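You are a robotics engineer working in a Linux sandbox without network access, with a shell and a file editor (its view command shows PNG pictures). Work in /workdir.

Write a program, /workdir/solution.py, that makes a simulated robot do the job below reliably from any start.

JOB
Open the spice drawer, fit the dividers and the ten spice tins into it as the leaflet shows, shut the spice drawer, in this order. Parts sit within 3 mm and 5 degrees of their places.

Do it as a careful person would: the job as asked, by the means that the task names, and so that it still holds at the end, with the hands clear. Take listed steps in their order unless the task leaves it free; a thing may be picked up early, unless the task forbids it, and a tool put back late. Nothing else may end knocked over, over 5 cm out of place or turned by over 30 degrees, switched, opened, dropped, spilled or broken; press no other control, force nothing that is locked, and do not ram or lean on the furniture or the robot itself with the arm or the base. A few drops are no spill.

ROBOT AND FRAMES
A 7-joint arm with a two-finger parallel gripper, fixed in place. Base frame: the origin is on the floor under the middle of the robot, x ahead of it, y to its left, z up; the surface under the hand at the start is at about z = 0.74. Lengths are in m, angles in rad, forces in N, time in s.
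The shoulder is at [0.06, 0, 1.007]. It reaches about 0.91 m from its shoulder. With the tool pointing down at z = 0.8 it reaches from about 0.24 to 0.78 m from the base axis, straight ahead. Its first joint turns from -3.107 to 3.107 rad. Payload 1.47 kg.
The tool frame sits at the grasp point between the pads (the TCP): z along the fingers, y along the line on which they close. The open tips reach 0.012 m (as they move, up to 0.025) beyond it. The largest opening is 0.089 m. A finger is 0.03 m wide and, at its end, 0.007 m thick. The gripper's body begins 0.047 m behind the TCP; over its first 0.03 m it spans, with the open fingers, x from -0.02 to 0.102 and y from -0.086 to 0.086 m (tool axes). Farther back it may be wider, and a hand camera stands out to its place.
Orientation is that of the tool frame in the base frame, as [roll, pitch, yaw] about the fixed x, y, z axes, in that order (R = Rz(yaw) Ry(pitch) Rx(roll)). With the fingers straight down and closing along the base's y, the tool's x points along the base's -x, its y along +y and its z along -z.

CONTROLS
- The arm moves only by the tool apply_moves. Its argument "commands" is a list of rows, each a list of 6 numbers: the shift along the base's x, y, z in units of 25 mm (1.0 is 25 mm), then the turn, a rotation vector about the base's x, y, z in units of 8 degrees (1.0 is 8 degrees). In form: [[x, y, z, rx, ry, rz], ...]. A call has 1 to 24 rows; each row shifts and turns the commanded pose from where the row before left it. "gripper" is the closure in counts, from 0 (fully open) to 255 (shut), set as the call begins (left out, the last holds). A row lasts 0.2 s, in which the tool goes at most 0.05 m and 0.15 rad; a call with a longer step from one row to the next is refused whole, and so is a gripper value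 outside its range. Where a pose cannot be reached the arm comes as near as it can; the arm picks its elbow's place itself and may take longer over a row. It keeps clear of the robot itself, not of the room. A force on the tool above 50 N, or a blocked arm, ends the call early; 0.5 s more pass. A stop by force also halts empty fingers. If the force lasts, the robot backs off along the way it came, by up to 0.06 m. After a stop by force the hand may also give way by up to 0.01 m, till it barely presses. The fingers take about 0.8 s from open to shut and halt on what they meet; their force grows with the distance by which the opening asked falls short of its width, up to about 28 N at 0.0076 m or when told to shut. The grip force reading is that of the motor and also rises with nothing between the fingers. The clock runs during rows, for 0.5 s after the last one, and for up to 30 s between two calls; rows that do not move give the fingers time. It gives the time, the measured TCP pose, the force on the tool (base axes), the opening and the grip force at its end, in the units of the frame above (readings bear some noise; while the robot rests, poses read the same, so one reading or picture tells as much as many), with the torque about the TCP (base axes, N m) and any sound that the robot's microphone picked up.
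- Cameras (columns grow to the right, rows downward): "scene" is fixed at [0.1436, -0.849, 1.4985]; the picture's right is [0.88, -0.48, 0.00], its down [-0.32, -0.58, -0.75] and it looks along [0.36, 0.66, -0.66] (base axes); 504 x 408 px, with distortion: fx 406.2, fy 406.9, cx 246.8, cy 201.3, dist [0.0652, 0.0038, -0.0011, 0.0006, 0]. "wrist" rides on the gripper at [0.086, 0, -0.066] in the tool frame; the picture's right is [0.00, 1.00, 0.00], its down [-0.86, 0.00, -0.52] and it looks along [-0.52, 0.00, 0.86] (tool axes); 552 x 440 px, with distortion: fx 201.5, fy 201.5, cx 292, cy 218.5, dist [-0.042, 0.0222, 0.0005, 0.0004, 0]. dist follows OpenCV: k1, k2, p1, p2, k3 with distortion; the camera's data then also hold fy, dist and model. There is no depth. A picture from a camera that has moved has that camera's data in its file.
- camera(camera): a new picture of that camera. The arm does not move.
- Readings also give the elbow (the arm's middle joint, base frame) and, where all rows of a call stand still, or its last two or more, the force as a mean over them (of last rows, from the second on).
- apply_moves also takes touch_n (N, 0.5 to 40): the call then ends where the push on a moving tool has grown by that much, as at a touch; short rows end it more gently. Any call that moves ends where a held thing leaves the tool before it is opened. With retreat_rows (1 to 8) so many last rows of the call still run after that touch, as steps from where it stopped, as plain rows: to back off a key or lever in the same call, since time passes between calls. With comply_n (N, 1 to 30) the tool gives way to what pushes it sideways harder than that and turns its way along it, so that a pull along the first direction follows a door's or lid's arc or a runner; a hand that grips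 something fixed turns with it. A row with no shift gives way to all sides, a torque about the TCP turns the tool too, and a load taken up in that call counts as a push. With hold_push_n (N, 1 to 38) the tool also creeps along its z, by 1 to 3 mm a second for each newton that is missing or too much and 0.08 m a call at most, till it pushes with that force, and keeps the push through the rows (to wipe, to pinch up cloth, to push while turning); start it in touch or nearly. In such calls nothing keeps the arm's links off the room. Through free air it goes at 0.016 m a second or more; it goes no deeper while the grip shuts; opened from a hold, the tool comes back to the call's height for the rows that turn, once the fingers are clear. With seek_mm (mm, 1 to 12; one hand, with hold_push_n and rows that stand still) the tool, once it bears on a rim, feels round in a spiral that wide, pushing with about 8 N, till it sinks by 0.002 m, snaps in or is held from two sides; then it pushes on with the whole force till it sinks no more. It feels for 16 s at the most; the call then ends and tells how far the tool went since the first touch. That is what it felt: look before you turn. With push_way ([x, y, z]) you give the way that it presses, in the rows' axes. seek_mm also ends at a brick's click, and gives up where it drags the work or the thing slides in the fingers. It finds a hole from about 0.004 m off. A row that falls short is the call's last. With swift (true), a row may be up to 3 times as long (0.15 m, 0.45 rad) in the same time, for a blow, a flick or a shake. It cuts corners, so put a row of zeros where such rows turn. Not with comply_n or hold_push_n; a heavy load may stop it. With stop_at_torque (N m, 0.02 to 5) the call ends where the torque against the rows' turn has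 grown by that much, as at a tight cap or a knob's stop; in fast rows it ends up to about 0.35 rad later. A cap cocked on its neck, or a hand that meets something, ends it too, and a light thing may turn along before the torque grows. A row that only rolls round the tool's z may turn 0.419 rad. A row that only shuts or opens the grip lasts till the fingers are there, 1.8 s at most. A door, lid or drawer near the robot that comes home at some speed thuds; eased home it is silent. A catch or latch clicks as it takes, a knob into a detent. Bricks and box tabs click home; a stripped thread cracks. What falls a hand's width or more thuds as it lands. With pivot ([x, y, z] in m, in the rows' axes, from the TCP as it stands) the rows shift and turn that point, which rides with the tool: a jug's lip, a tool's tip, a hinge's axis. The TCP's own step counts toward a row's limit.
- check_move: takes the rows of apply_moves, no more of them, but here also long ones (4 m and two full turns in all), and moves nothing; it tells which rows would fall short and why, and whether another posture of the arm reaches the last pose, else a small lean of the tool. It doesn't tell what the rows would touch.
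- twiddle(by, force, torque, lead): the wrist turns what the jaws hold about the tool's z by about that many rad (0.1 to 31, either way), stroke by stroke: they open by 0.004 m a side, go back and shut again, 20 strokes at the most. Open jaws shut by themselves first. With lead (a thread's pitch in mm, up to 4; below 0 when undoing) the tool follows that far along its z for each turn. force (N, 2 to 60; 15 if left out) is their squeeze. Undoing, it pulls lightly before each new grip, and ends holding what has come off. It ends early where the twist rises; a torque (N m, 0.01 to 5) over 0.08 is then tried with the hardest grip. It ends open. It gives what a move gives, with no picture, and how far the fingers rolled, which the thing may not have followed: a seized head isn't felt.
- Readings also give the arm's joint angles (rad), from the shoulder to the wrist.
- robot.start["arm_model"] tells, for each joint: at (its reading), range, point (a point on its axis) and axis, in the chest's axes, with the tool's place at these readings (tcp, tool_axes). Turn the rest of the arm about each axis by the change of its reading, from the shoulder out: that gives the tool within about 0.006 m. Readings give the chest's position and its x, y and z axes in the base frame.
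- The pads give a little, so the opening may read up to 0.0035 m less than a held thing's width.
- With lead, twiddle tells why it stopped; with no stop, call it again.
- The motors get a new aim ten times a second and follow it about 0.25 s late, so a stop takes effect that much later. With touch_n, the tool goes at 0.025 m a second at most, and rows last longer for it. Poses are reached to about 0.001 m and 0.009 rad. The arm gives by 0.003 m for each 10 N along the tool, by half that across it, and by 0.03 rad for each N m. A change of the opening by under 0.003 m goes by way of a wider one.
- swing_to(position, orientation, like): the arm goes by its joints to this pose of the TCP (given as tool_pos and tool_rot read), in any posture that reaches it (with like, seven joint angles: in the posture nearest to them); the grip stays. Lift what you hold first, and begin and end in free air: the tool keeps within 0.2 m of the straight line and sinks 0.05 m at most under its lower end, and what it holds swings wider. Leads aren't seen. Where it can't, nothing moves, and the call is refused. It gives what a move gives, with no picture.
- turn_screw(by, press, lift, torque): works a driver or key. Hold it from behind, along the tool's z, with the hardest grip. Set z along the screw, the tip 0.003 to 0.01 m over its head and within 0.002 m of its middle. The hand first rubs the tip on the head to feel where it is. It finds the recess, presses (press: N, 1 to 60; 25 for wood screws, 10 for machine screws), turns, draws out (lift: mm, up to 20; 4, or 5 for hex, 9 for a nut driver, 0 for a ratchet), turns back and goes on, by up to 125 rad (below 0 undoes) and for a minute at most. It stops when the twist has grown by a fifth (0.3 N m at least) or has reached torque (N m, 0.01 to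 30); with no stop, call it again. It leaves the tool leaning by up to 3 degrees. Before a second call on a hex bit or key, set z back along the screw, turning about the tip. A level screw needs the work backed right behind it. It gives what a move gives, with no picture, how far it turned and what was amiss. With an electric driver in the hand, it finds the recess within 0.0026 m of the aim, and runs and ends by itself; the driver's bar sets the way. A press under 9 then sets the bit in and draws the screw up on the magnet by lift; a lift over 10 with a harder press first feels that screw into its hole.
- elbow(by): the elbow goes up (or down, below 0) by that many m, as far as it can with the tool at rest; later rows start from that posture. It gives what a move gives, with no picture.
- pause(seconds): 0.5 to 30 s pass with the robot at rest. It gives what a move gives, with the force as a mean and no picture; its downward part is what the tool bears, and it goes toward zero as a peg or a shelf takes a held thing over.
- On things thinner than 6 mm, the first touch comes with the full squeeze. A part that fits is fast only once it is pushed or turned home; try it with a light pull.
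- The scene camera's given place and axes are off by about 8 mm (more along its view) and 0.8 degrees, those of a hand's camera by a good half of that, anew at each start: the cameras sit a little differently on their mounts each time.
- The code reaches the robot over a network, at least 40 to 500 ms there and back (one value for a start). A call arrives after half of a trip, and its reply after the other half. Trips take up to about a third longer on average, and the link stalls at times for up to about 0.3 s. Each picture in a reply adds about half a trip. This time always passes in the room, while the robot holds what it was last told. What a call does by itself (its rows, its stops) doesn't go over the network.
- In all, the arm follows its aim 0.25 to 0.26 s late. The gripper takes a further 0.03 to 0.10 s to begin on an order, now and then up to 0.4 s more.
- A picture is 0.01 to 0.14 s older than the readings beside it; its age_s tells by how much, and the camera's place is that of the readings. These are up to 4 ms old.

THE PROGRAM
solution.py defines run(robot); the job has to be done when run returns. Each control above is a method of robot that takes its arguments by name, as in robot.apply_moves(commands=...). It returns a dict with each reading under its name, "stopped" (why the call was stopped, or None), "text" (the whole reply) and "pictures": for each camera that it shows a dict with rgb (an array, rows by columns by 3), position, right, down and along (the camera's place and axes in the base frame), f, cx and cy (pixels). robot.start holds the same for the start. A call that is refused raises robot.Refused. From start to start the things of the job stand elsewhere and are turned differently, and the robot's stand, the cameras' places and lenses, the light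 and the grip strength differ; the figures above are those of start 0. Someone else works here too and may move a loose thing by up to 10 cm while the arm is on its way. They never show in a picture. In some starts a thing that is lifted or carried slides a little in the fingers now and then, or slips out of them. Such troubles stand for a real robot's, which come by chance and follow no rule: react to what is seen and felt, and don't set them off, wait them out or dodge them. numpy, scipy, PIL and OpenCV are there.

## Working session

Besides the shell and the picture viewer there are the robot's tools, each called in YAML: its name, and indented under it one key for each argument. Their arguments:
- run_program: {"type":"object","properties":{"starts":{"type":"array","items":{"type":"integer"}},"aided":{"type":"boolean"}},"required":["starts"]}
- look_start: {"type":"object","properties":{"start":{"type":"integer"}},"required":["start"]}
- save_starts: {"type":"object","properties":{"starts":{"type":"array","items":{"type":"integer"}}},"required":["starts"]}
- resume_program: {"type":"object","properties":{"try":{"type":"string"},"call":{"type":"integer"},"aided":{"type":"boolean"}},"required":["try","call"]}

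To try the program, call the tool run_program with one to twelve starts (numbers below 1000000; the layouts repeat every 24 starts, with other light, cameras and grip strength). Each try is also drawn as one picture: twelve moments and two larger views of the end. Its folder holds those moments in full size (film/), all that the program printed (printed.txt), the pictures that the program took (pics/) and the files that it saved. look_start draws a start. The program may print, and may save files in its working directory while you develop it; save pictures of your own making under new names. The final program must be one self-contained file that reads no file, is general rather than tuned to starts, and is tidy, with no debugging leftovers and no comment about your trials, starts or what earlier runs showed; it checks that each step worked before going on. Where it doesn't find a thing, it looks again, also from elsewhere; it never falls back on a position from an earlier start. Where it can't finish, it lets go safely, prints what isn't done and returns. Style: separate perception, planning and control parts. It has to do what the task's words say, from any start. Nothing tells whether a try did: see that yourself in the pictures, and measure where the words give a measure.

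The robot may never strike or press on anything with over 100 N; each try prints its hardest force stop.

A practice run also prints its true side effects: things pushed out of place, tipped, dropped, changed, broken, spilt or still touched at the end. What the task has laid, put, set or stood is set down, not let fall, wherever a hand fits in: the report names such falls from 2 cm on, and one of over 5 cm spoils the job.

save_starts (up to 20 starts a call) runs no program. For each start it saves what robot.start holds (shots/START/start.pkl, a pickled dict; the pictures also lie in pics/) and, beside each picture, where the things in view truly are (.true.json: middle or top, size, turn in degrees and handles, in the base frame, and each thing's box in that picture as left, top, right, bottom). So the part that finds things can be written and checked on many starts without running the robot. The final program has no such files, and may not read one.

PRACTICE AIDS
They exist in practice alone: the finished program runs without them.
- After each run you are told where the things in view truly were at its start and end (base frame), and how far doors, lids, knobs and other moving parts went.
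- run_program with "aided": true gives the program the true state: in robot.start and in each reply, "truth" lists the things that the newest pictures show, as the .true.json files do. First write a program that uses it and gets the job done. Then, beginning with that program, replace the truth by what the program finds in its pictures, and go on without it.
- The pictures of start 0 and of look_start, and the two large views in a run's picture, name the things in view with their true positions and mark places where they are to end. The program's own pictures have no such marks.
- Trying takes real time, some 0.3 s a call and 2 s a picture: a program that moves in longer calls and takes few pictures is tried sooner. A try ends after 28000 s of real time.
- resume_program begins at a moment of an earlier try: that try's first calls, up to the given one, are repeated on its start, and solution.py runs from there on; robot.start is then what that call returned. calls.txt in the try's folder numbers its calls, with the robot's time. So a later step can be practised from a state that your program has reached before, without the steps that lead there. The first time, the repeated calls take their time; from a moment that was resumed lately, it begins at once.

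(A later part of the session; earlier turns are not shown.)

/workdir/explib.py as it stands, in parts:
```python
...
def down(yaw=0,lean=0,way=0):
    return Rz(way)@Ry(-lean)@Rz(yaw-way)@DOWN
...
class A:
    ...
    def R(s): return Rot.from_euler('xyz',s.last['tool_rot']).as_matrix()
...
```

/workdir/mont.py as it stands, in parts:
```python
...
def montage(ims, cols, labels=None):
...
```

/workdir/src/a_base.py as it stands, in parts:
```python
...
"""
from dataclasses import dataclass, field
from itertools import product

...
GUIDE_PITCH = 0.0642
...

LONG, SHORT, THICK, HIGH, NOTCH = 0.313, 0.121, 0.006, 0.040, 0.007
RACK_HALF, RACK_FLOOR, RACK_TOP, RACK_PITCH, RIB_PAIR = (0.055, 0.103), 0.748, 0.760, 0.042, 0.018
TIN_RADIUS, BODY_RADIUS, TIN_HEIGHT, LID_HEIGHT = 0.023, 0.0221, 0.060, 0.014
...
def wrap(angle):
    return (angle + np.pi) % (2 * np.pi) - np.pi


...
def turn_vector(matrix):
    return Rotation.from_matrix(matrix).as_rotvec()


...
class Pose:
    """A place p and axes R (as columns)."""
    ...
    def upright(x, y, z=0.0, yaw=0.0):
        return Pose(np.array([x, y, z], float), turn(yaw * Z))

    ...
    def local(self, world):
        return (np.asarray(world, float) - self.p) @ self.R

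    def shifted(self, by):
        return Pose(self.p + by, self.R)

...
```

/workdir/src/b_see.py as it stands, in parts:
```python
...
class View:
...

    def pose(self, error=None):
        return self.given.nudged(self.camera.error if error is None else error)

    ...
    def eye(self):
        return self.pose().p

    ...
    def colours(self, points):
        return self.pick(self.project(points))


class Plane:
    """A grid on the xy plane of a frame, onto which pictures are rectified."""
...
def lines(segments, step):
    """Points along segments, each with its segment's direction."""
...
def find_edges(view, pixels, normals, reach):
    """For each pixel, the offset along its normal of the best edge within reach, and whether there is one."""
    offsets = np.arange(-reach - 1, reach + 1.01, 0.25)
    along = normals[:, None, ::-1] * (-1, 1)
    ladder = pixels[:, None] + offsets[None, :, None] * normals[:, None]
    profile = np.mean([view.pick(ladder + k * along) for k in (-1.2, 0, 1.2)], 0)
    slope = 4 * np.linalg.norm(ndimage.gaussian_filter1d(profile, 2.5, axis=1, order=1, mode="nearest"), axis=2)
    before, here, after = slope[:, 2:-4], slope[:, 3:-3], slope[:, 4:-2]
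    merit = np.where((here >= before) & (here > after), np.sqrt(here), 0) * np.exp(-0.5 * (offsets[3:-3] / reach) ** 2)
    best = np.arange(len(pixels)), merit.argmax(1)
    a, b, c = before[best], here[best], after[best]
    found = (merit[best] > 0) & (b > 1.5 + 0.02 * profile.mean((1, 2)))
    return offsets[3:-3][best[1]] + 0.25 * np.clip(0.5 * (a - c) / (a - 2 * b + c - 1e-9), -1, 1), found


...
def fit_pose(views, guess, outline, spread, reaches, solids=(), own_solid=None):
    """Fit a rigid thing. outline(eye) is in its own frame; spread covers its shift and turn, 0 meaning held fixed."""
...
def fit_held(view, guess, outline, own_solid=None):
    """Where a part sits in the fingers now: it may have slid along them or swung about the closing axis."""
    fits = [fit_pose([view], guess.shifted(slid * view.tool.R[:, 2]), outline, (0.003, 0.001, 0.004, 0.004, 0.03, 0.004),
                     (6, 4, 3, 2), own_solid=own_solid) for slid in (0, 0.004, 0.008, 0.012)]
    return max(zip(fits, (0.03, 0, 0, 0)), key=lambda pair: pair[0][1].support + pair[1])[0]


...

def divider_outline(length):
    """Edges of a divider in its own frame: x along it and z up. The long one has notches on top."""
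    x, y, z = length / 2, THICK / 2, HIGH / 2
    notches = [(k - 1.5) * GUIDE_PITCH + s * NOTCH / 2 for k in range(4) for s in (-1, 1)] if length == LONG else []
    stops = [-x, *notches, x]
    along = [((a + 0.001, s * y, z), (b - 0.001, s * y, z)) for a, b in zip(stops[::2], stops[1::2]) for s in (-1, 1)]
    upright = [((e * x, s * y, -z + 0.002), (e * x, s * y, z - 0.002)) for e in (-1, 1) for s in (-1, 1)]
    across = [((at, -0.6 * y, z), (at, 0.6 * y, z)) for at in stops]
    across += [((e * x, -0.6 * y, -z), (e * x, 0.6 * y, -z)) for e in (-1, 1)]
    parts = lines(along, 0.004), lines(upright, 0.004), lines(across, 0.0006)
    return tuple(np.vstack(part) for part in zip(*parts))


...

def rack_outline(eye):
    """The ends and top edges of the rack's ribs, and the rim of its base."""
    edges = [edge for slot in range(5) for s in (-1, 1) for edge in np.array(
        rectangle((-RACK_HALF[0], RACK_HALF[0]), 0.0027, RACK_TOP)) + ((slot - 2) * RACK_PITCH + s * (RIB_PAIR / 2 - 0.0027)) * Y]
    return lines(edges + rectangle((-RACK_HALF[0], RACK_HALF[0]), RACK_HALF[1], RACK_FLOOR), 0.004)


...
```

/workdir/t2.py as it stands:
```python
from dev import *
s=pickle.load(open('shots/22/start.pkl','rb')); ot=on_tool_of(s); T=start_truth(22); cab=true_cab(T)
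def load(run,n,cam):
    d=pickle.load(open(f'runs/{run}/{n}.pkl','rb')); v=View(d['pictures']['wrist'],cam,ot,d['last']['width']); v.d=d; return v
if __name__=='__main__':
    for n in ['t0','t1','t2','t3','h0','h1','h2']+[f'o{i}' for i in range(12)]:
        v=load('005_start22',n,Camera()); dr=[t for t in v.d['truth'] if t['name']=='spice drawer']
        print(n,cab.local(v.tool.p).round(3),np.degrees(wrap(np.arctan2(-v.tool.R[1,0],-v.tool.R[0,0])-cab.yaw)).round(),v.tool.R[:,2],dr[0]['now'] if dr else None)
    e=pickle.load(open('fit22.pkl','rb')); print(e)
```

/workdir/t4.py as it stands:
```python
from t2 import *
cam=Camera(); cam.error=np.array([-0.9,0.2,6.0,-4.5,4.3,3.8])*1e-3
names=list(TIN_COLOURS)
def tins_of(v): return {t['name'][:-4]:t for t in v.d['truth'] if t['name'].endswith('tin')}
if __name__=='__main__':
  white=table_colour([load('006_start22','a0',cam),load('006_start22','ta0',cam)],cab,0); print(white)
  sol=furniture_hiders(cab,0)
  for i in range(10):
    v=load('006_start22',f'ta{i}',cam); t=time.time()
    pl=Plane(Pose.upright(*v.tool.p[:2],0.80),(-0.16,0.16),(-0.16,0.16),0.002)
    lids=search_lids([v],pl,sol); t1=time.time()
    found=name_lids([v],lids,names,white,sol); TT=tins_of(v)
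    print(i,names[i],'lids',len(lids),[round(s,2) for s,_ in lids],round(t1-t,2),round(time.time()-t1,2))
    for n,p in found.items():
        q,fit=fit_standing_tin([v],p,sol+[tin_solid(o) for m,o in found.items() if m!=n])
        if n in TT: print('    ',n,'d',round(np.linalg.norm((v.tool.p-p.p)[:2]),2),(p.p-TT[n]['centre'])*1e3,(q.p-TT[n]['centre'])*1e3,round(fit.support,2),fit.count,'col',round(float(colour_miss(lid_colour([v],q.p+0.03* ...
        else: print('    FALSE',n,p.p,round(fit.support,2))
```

View /workdir/pics/tmp.png

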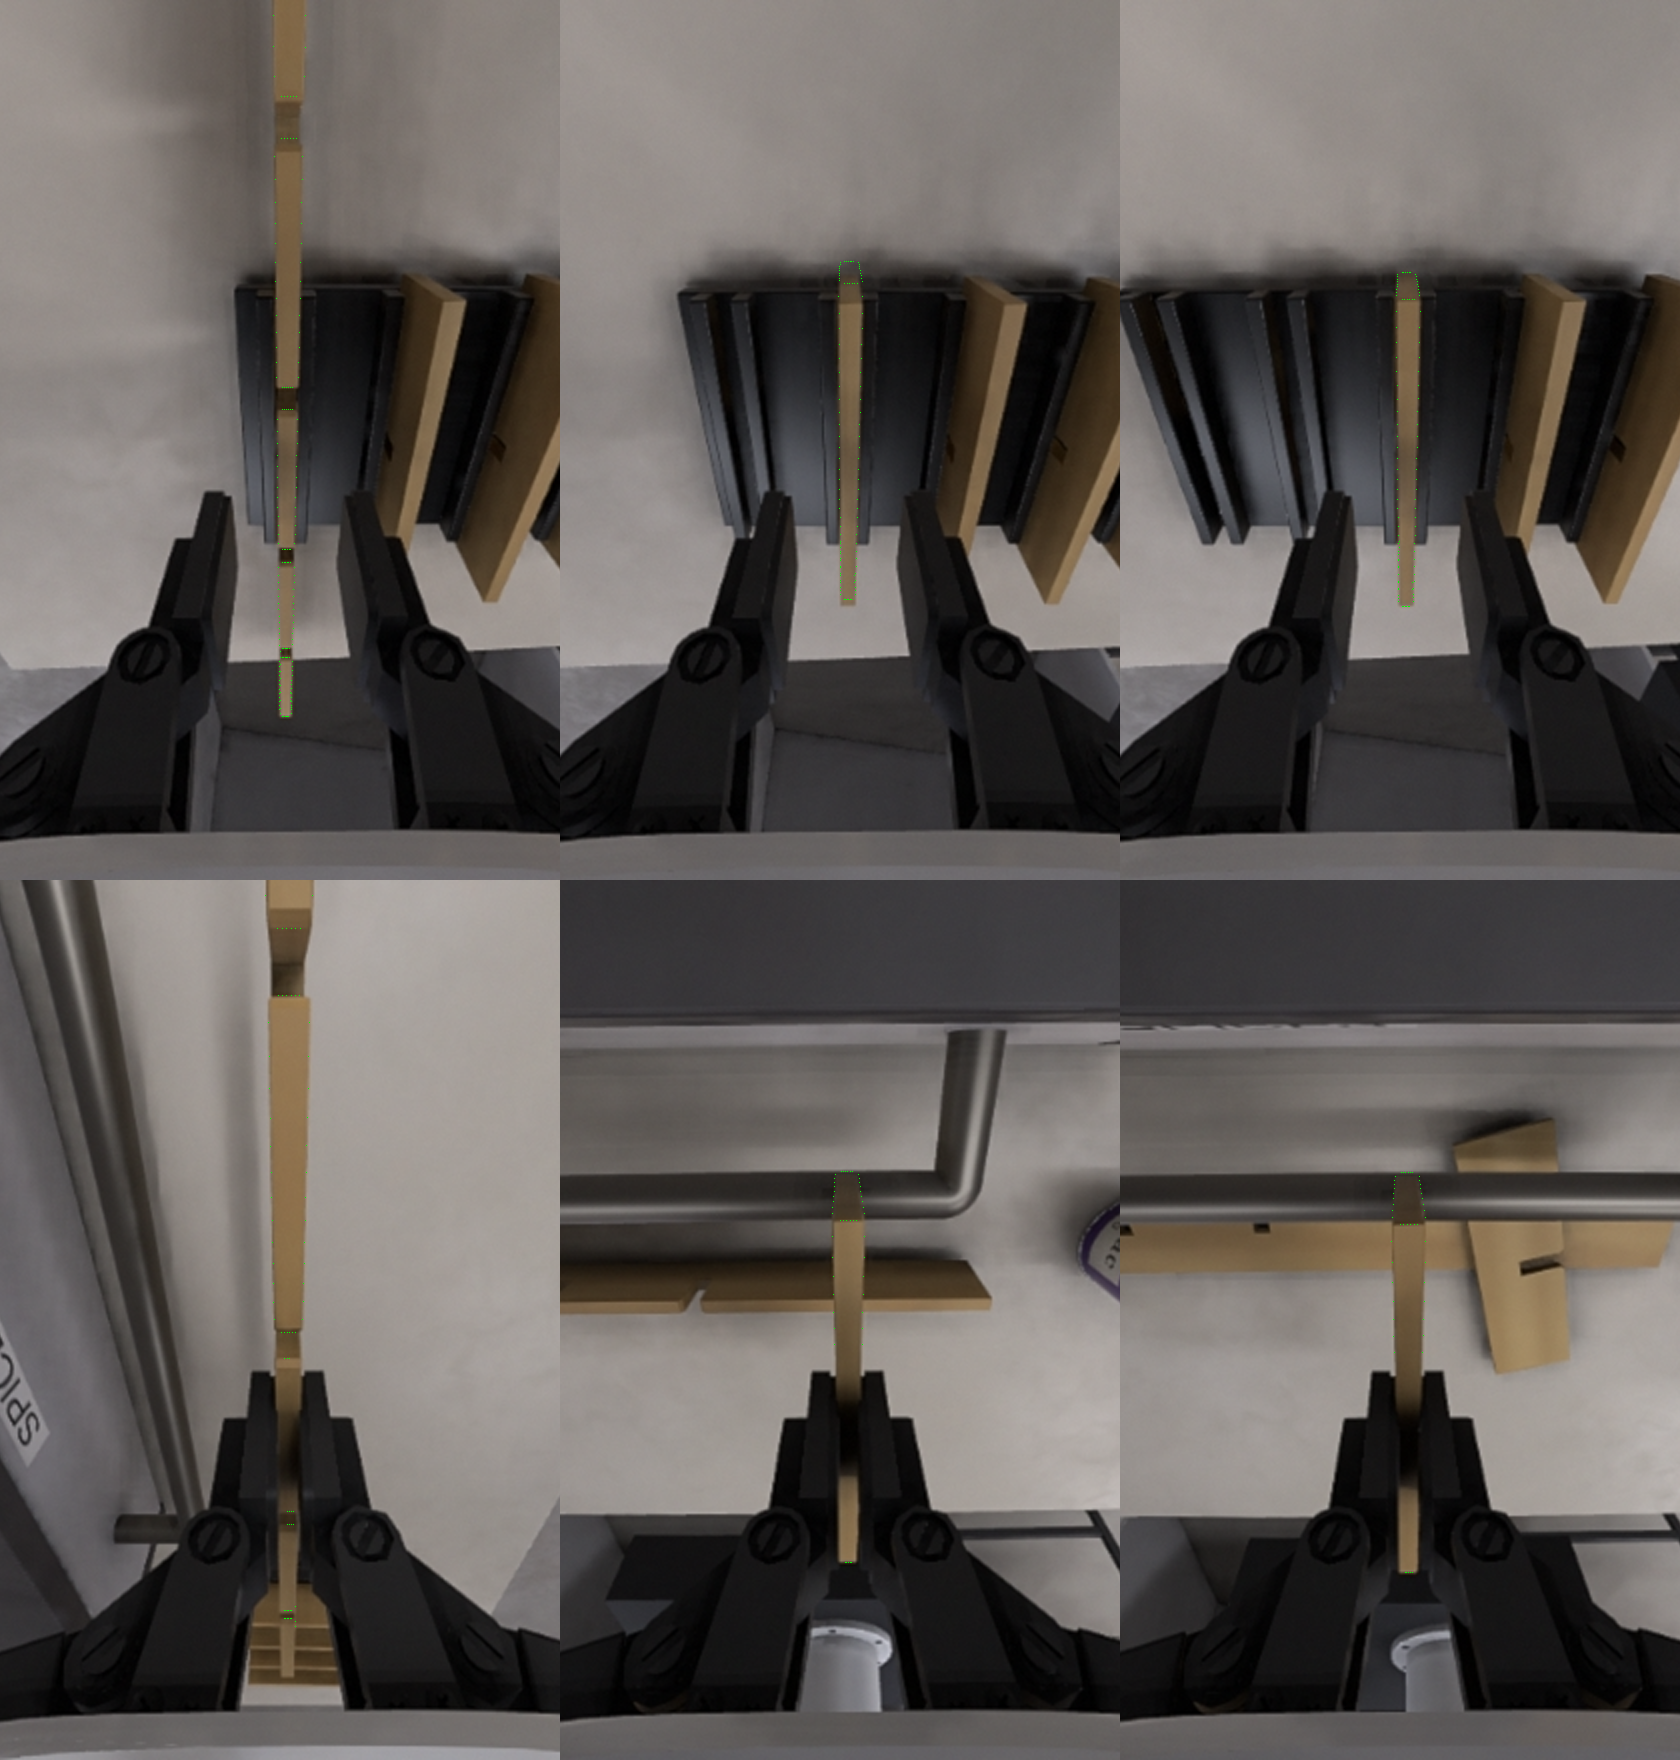

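```bash
cd /workdir; cat > t8.py <<'E'
from t4 import *
# rectify side of long divider
s0=pickle.load(open('shots/0/start.pkl','rb'))
ims=[]
for n in ['e1','f1','f2','f3','e4']:
    v=load('006_start22',n,cam)
    D=[t for t in v.d['truth'] if t['name']=='long divider'][0]; print(D)
    pl=Plane(Pose.upright(D['centre'][0],D['centre'][1],0.746,np.radians(D['yaw'])),(-0.17,0.17),(-0.03,0.03),0.0002)
    ims.append(np.clip(v.colours(pl.points),0,255).astype(np.uint8)[:,:,::-1])
cv2.imwrite('pics/tmp.png',montage(ims,1))
E
python t8.py
```

```text
{'name': 'long divider', 'centre': [0.506, 0.08, 0.76], 'size': [0.313, 0.006, 0.04], 'yaw': -90.0, 'tilt': 0, 'foot_top_z': [0.74, 0.78]}
{'name': 'long divider', 'centre': [0.506, 0.08, 0.76], 'size': [0.313, 0.006, 0.04], 'yaw': -90.0, 'tilt': 0, 'foot_top_z': [0.74, 0.78]}
{'name': 'long divider', 'centre': [0.527, 0.081, 0.743], 'size': [0.313, 0.006, 0.04], 'yaw': -90.0, 'tilt': 90, 'foot_top_z': [0.74, 0.746]}
{'name': 'long divider', 'centre': [0.527, 0.081, 0.743], 'size': [0.313, 0.006, 0.04], 'yaw': -90.0, 'tilt': 90, 'foot_top_z': [0.74, 0.746]}
{'name': 'long divider', 'centre': [0.527, 0.081, 0.743], 'size': [0.313, 0.006, 0.04], 'yaw': -90.0, 'tilt': 90, 'foot_top_z': [0.74, 0.746]}
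```

View /workdir/pics/tmp.png

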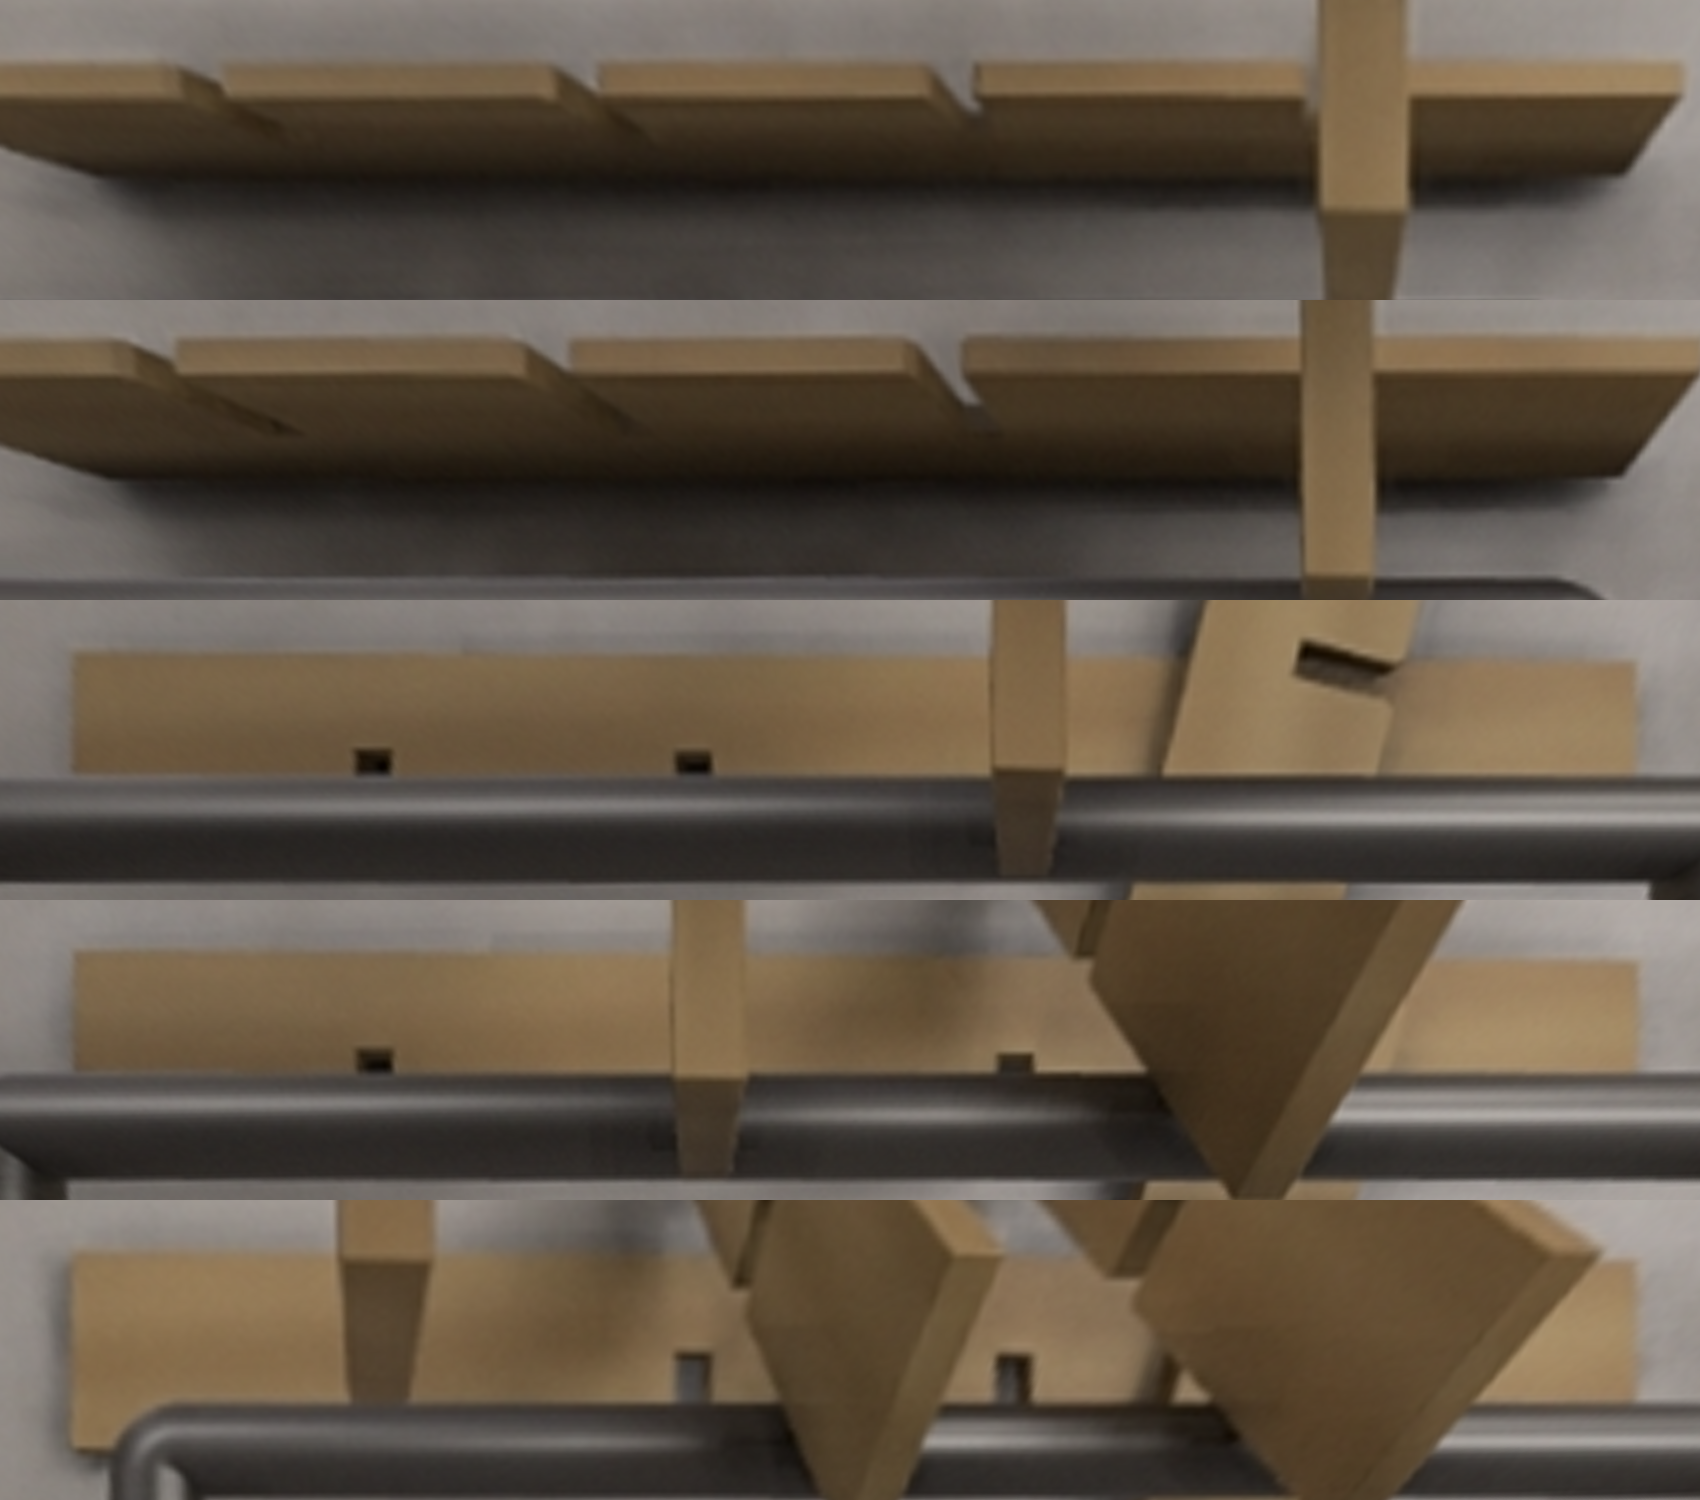

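```bash
cd /workdir; cat > t9.py <<'E'
from t4 import *
def hy(tool): return np.arctan2(-tool.R[1,0],-tool.R[0,0])
ims=[]
for n in ['a0','b0','c0','d0','e0','f0']:
    v=load('006_start22',n,cam)
    D=[t for t in v.d['truth'] if t['name']=='long divider'][0]
    yaw=hy(v.tool) if n in('e0','f0','d0') else np.radians(D['yaw']); 
    if abs(wrap(yaw-hy(v.tool)))>1: yaw+=np.pi
    g=Pose.upright(*D['centre'],yaw)
    pl=Plane(g.shifted(0.02*Z),(-0.17,0.17),(-0.012,0.012),0.0002)
    im=np.clip(v.colours(pl.points)*1.3,0,255).astype(np.uint8)[:,:,::-1].copy()
    for k in range(4):
        for d,c in ((0.0035,(0,255,0)),(0.0055,(0,0,255))):
            for s in (-1,1):
                x=int((0.17+(k-1.5)*GUIDE_PITCH+s*d)/0.0002); cv2.line(im,(x,0),(x,35),c,1)
    for s in (-1,1): x=int((0.17+s*LONG/2)/0.0002); cv2.line(im,(x,0),(x,35),(0,255,0),1)
    print(n,g.local(v.eye))
    ims.append(im)
cv2.imwrite('pics/tmp.png',montage(ims,1))
E
python t9.py
```

```text
a0 [-0.08 -0.01  0.21]
b0 [-0.08 -0.    0.12]
c0 [-0.08  0.    0.09]
d0 [-0.08 -0.    0.09]
e0 [-0.08 -0.    0.09]
f0 [-0.08 -0.    0.09]
```

View /workdir/pics/tmp.png

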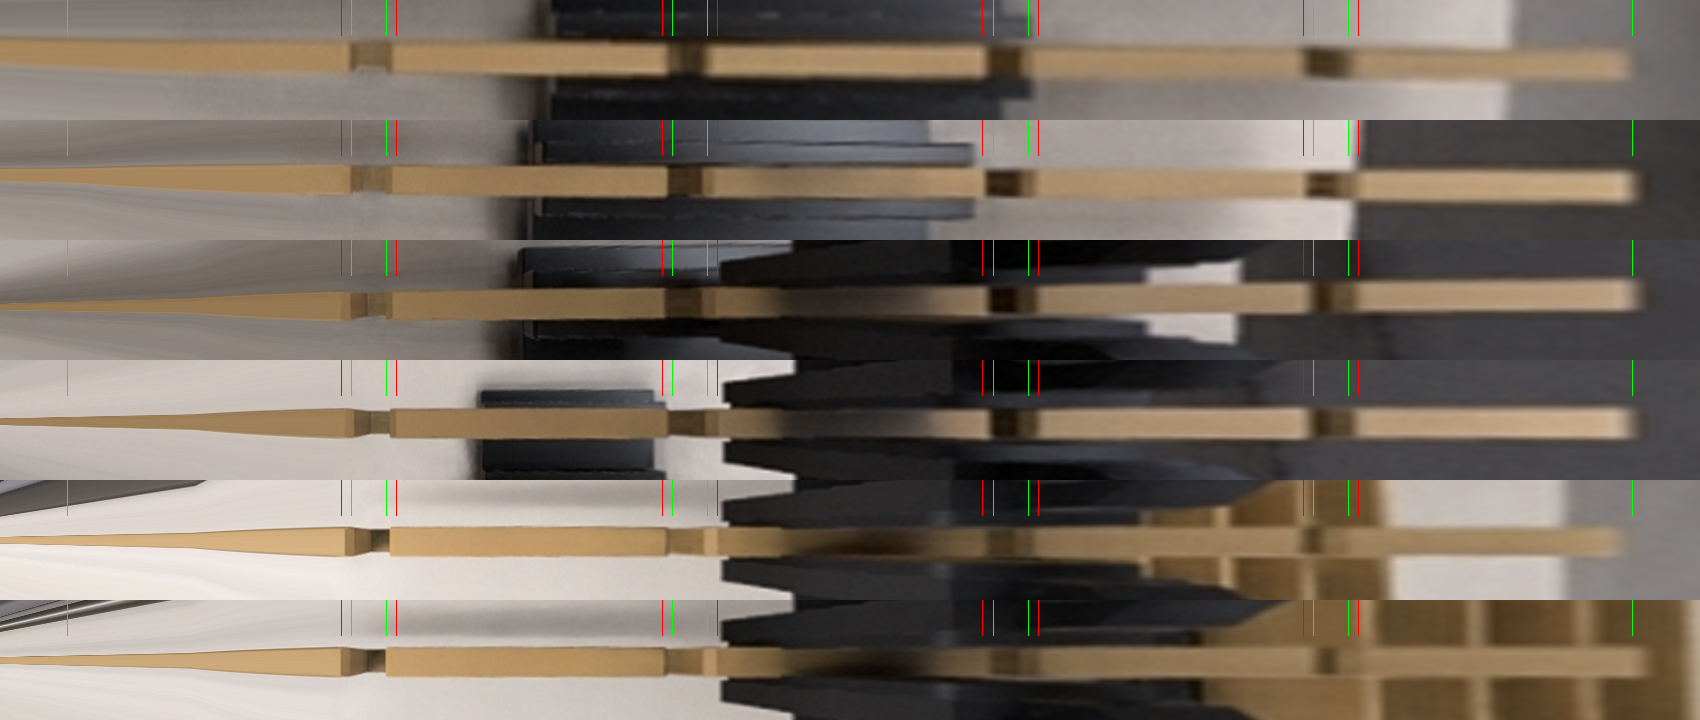

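```bash
cd /workdir; python - <<'E'
s=open('src/b_see.py').read()
old=s[s.index("def divider_outline(length):"):s.index("def rack_outline(")]
new='''def wood_view(view, white):
    """The view with wood made to stand out, and shadows played down."""
    red, _, blue = np.eye(3) * white.mean() / white
    return view.mixed(np.column_stack([1.5 * (red - blue), np.full(3, 0.13), np.zeros(3)]))


def divider_outline(length, eye):
    """A divider's outer edges as the eye sees them, and the near lips of the notches on top of the long one."""
    x, y, z = length / 2, THICK / 2, HIGH / 2
    notches = [(k - 1.5) * GUIDE_PITCH for k in range(4)] if length == LONG else []
    stops = [-x, *(at + s * NOTCH / 2 for at in notches for s in (-1, 1)), x]
    along = [((a + 0.001, s * y, z), (b - 0.001, s * y, z)) for a, b in zip(stops[::2], stops[1::2]) for s in (-1, 1)]
    upright = [((e * x, s * y, 0.002 - z), (e * x, s * y, z - 0.002)) for e in (-1, 1) for s in (-1, 1)]
    lips = [(at + np.sign(eye[0] - at) * NOTCH / 2, z) for at in notches]
    ends = [(e * x, -z if e * eye[0] > x else z) for e in (-1, 1)]
    across = [((at, -0.5 * y, level), (at, 0.5 * y, level)) for at, level in lips + ends]
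    return tuple(np.vstack(part) for part in zip(lines(along, 0.005), lines(upright, 0.005), lines(across, 0.0003)))


def fit_standing_divider(views, guess, length, solids):
    """Fit an upright divider whose height is known and whose place is known to a few millimetres."""
    fits = [fit_pose(views, guess.shifted(along * guess.R[:, 0]), partial(divider_outline, length), (0.004, 0.003, 0, 0, 0, 0.03),
                     (6, 4, 3, 2), solids, partial(divider_solid, length=length)) for along in (0, -0.006, 0.006)]
    return max(fits, key=lambda pair: pair[1].support)


'''
s=s.replace(old,new)
s=s.replace('''    def pose(self, error=None):''','''    def mixed(self, matrix):
        """The same view with its colour channels mixed."""
        other = copy(self)
        other.rgb = self.rgb @ matrix.astype(np.float32)
        return other

    def pose(self, error=None):''')
s=s.replace("found = (merit[best] > 0) & (b > 1.5 + 0.02 * profile.mean((1, 2)))","found = (merit[best] > 0) & (b > 1.5 + 0.02 * np.abs(profile).mean((1, 2)))")
open('src/b_see.py','w').write(s)
s=open('src/a_base.py').read()
s=s.replace("0.040, 0.007\n","0.040, 0.009\n").replace("from dataclasses import dataclass, field\n","from copy import copy\nfrom dataclasses import dataclass, field\nfrom functools import partial\n")
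open('src/a_base.py','w').write(s)
E
cat src/a_base.py src/b_see.py > lib.py
cat > t7.py <<'E'
from t4 import *
def hy(tool): return np.arctan2(-tool.R[1,0],-tool.R[0,0])
white=np.array([143.88,136.91,132.18])
ims=[]
for n in 'abdef':
  for i in range(5):
    v=load('006_start22',f'{n}{i}',cam); L=LONG if i==0 else SHORT
    D=sorted([t for t in v.d['truth'] if 'divider' in t['name']],key=lambda t:np.linalg.norm(v.tool.p-t['centre']))[0]
    t=time.time(); w=wood_view(v,white)
    if n in 'ab':
        g=Pose.upright(*(np.array(D['centre'])+[0.002,-0.001,0]),hy(v.tool)+0.02)
        p,fit=fit_standing_divider([w],g,L,[])
    else:
        g=v.tool@Pose(np.array([0,0,0.029]),np.diag([-1.,1,-1]))
        p,fit=fit_held(w,g,partial(divider_outline,L),partial(divider_solid,length=L))
    print(n,i,'local',v.tool.local(p.p)*1e3,'err',(v.tool.local(p.p)-v.tool.local(D['centre']))*1e3,'rot',np.degrees(turn_vector(g.R.T@p.R)),round(fit.support,2),fit.count,D['tilt'],round(time.time()-t,2))
E
python t7.py
```

```text
a 0 local [  1.88   4.45 150.38] err [ 0.14 -0.05 -0.  ] rot [ 0.    0.   -1.25] 1.0 151 0 0.11
a 1 local [  1.18  -2.61 150.87] err [-0.09  0.41  0.  ] rot [ 0.    0.   -1.19] 1.0 92 0 0.07
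a 2 local [ -3.32  -2.96 149.19] err [0.44 0.33 0.  ] rot [ 0.    0.   -1.28] 1.0 93 0 0.08
a 3 local [  0.45   0.75 153.59] err [ 0.75  0.43 -0.  ] rot [ 0.    0.   -1.14] 1.0 91 0 0.07
a 4 local [ -0.64  -3.3  151.82] err [0.21 0.4  0.  ] rot [ 0.    0.   -0.88] 1.0 91 0 0.08
b 0 local [-1.16 -0.38 62.34] err [-0.11  0.44  0.  ] rot [ 0.    0.   -1.37] 0.97 143 0 0.09
b 1 local [-1.63  0.43 62.72] err [-0.3   0.57 -0.  ] rot [ 0.    0.   -1.33] 0.94 89 0 0.07
b 2 local [-0.7  -0.36 61.98] err [0.07 0.26 0.  ] rot [ 0.    0.   -1.38] 0.96 89 0 0.08
b 3 local [-1.55  0.73 62.57] err [0.61 0.61 0.01] rot [ 0.    0.   -1.18] 1.0 89 0 0.07
b 4 local [-1.08 -1.1  61.49] err [-0.21  0.28  0.  ] rot [ 0.    0.   -1.29] 0.99 89 0 0.07
d 0 local [ 0.15 -0.21 28.56] err [ 0.32  0.81 -0.37] rot [ 0.   -0.13  0.03] 1.0 60 1 0.11
d 1 local [-1.22 -0.24 31.55] err [-0.03  0.64 -1.27] rot [-0.05  0.47  0.04] 1.0 45 0 0.1
d 2 local [-0.92 -0.21 28.24] err [-0.22  0.2  -0.41] rot [-0.08  0.07  0.05] 1.0 46 0 0.09
d 3 local [-0.59 -0.24 29.01] err [ 0.41  0.39 -0.99] rot [-0.07  0.1   0.04] 1.0 43 0 0.09
d 4 local [-1.95 -0.24 27.73] err [-0.17  0.59 -0.27] rot [-0.05  0.09  0.03] 1.0 43 0 0.09
e 0 local [ 0.23 -0.22 28.75] err [0.44 0.28 0.18] rot [ 0.   -0.26  0.04] 1.0 59 0 0.11
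e 1 local [-1.54 -0.24 32.12] err [-0.5   0.14 -0.57] rot [-0.04  0.02  0.03] 0.98 45 0 0.1
e 2 local [-1.18 -0.23 28.66] err [-0.21  0.35  0.12] rot [-0.06 -0.28  0.05] 1.0 46 0 0.09
e 3 local [-0.9  -0.24 29.4 ] err [ 0.03  0.26 -0.75] rot [-0.03 -0.14  0.04] 0.95 43 0 0.09
e 4 local [-2.12 -0.25 28.29] err [ 0.37  0.46 -0.54] rot [-0.04 -0.42  0.03] 1.0 43 0 0.09
f 0 local [ 0.22 -0.21 28.73] err [ 1.08  0.3  -0.73] rot [ 0.   -0.25  0.03] 1.0 59 0 0.11
f 1 local [-0.57 -0.24 31.55] err [ 0.39  0.86 -1.  ] rot [0.   0.06 0.  ] 1.0 45 0 0.09
f 2 local [-0.22 -0.24 28.08] err [ 1.18  0.04 -0.37] rot [-0.02 -0.2   0.03] 1.0 45 0 0.09
f 3 local [-0.78 -0.22 29.29] err [ 0.04  0.73 -0.62] rot [ 0.   -0.19  0.01] 0.98 43 0 0.09
f 4 local [ 0.12 -0.26 27.25] err [ 1.97  0.21 -1.22] rot [-0.01 -0.52  0.02] 0.89 45 0 0.09
```

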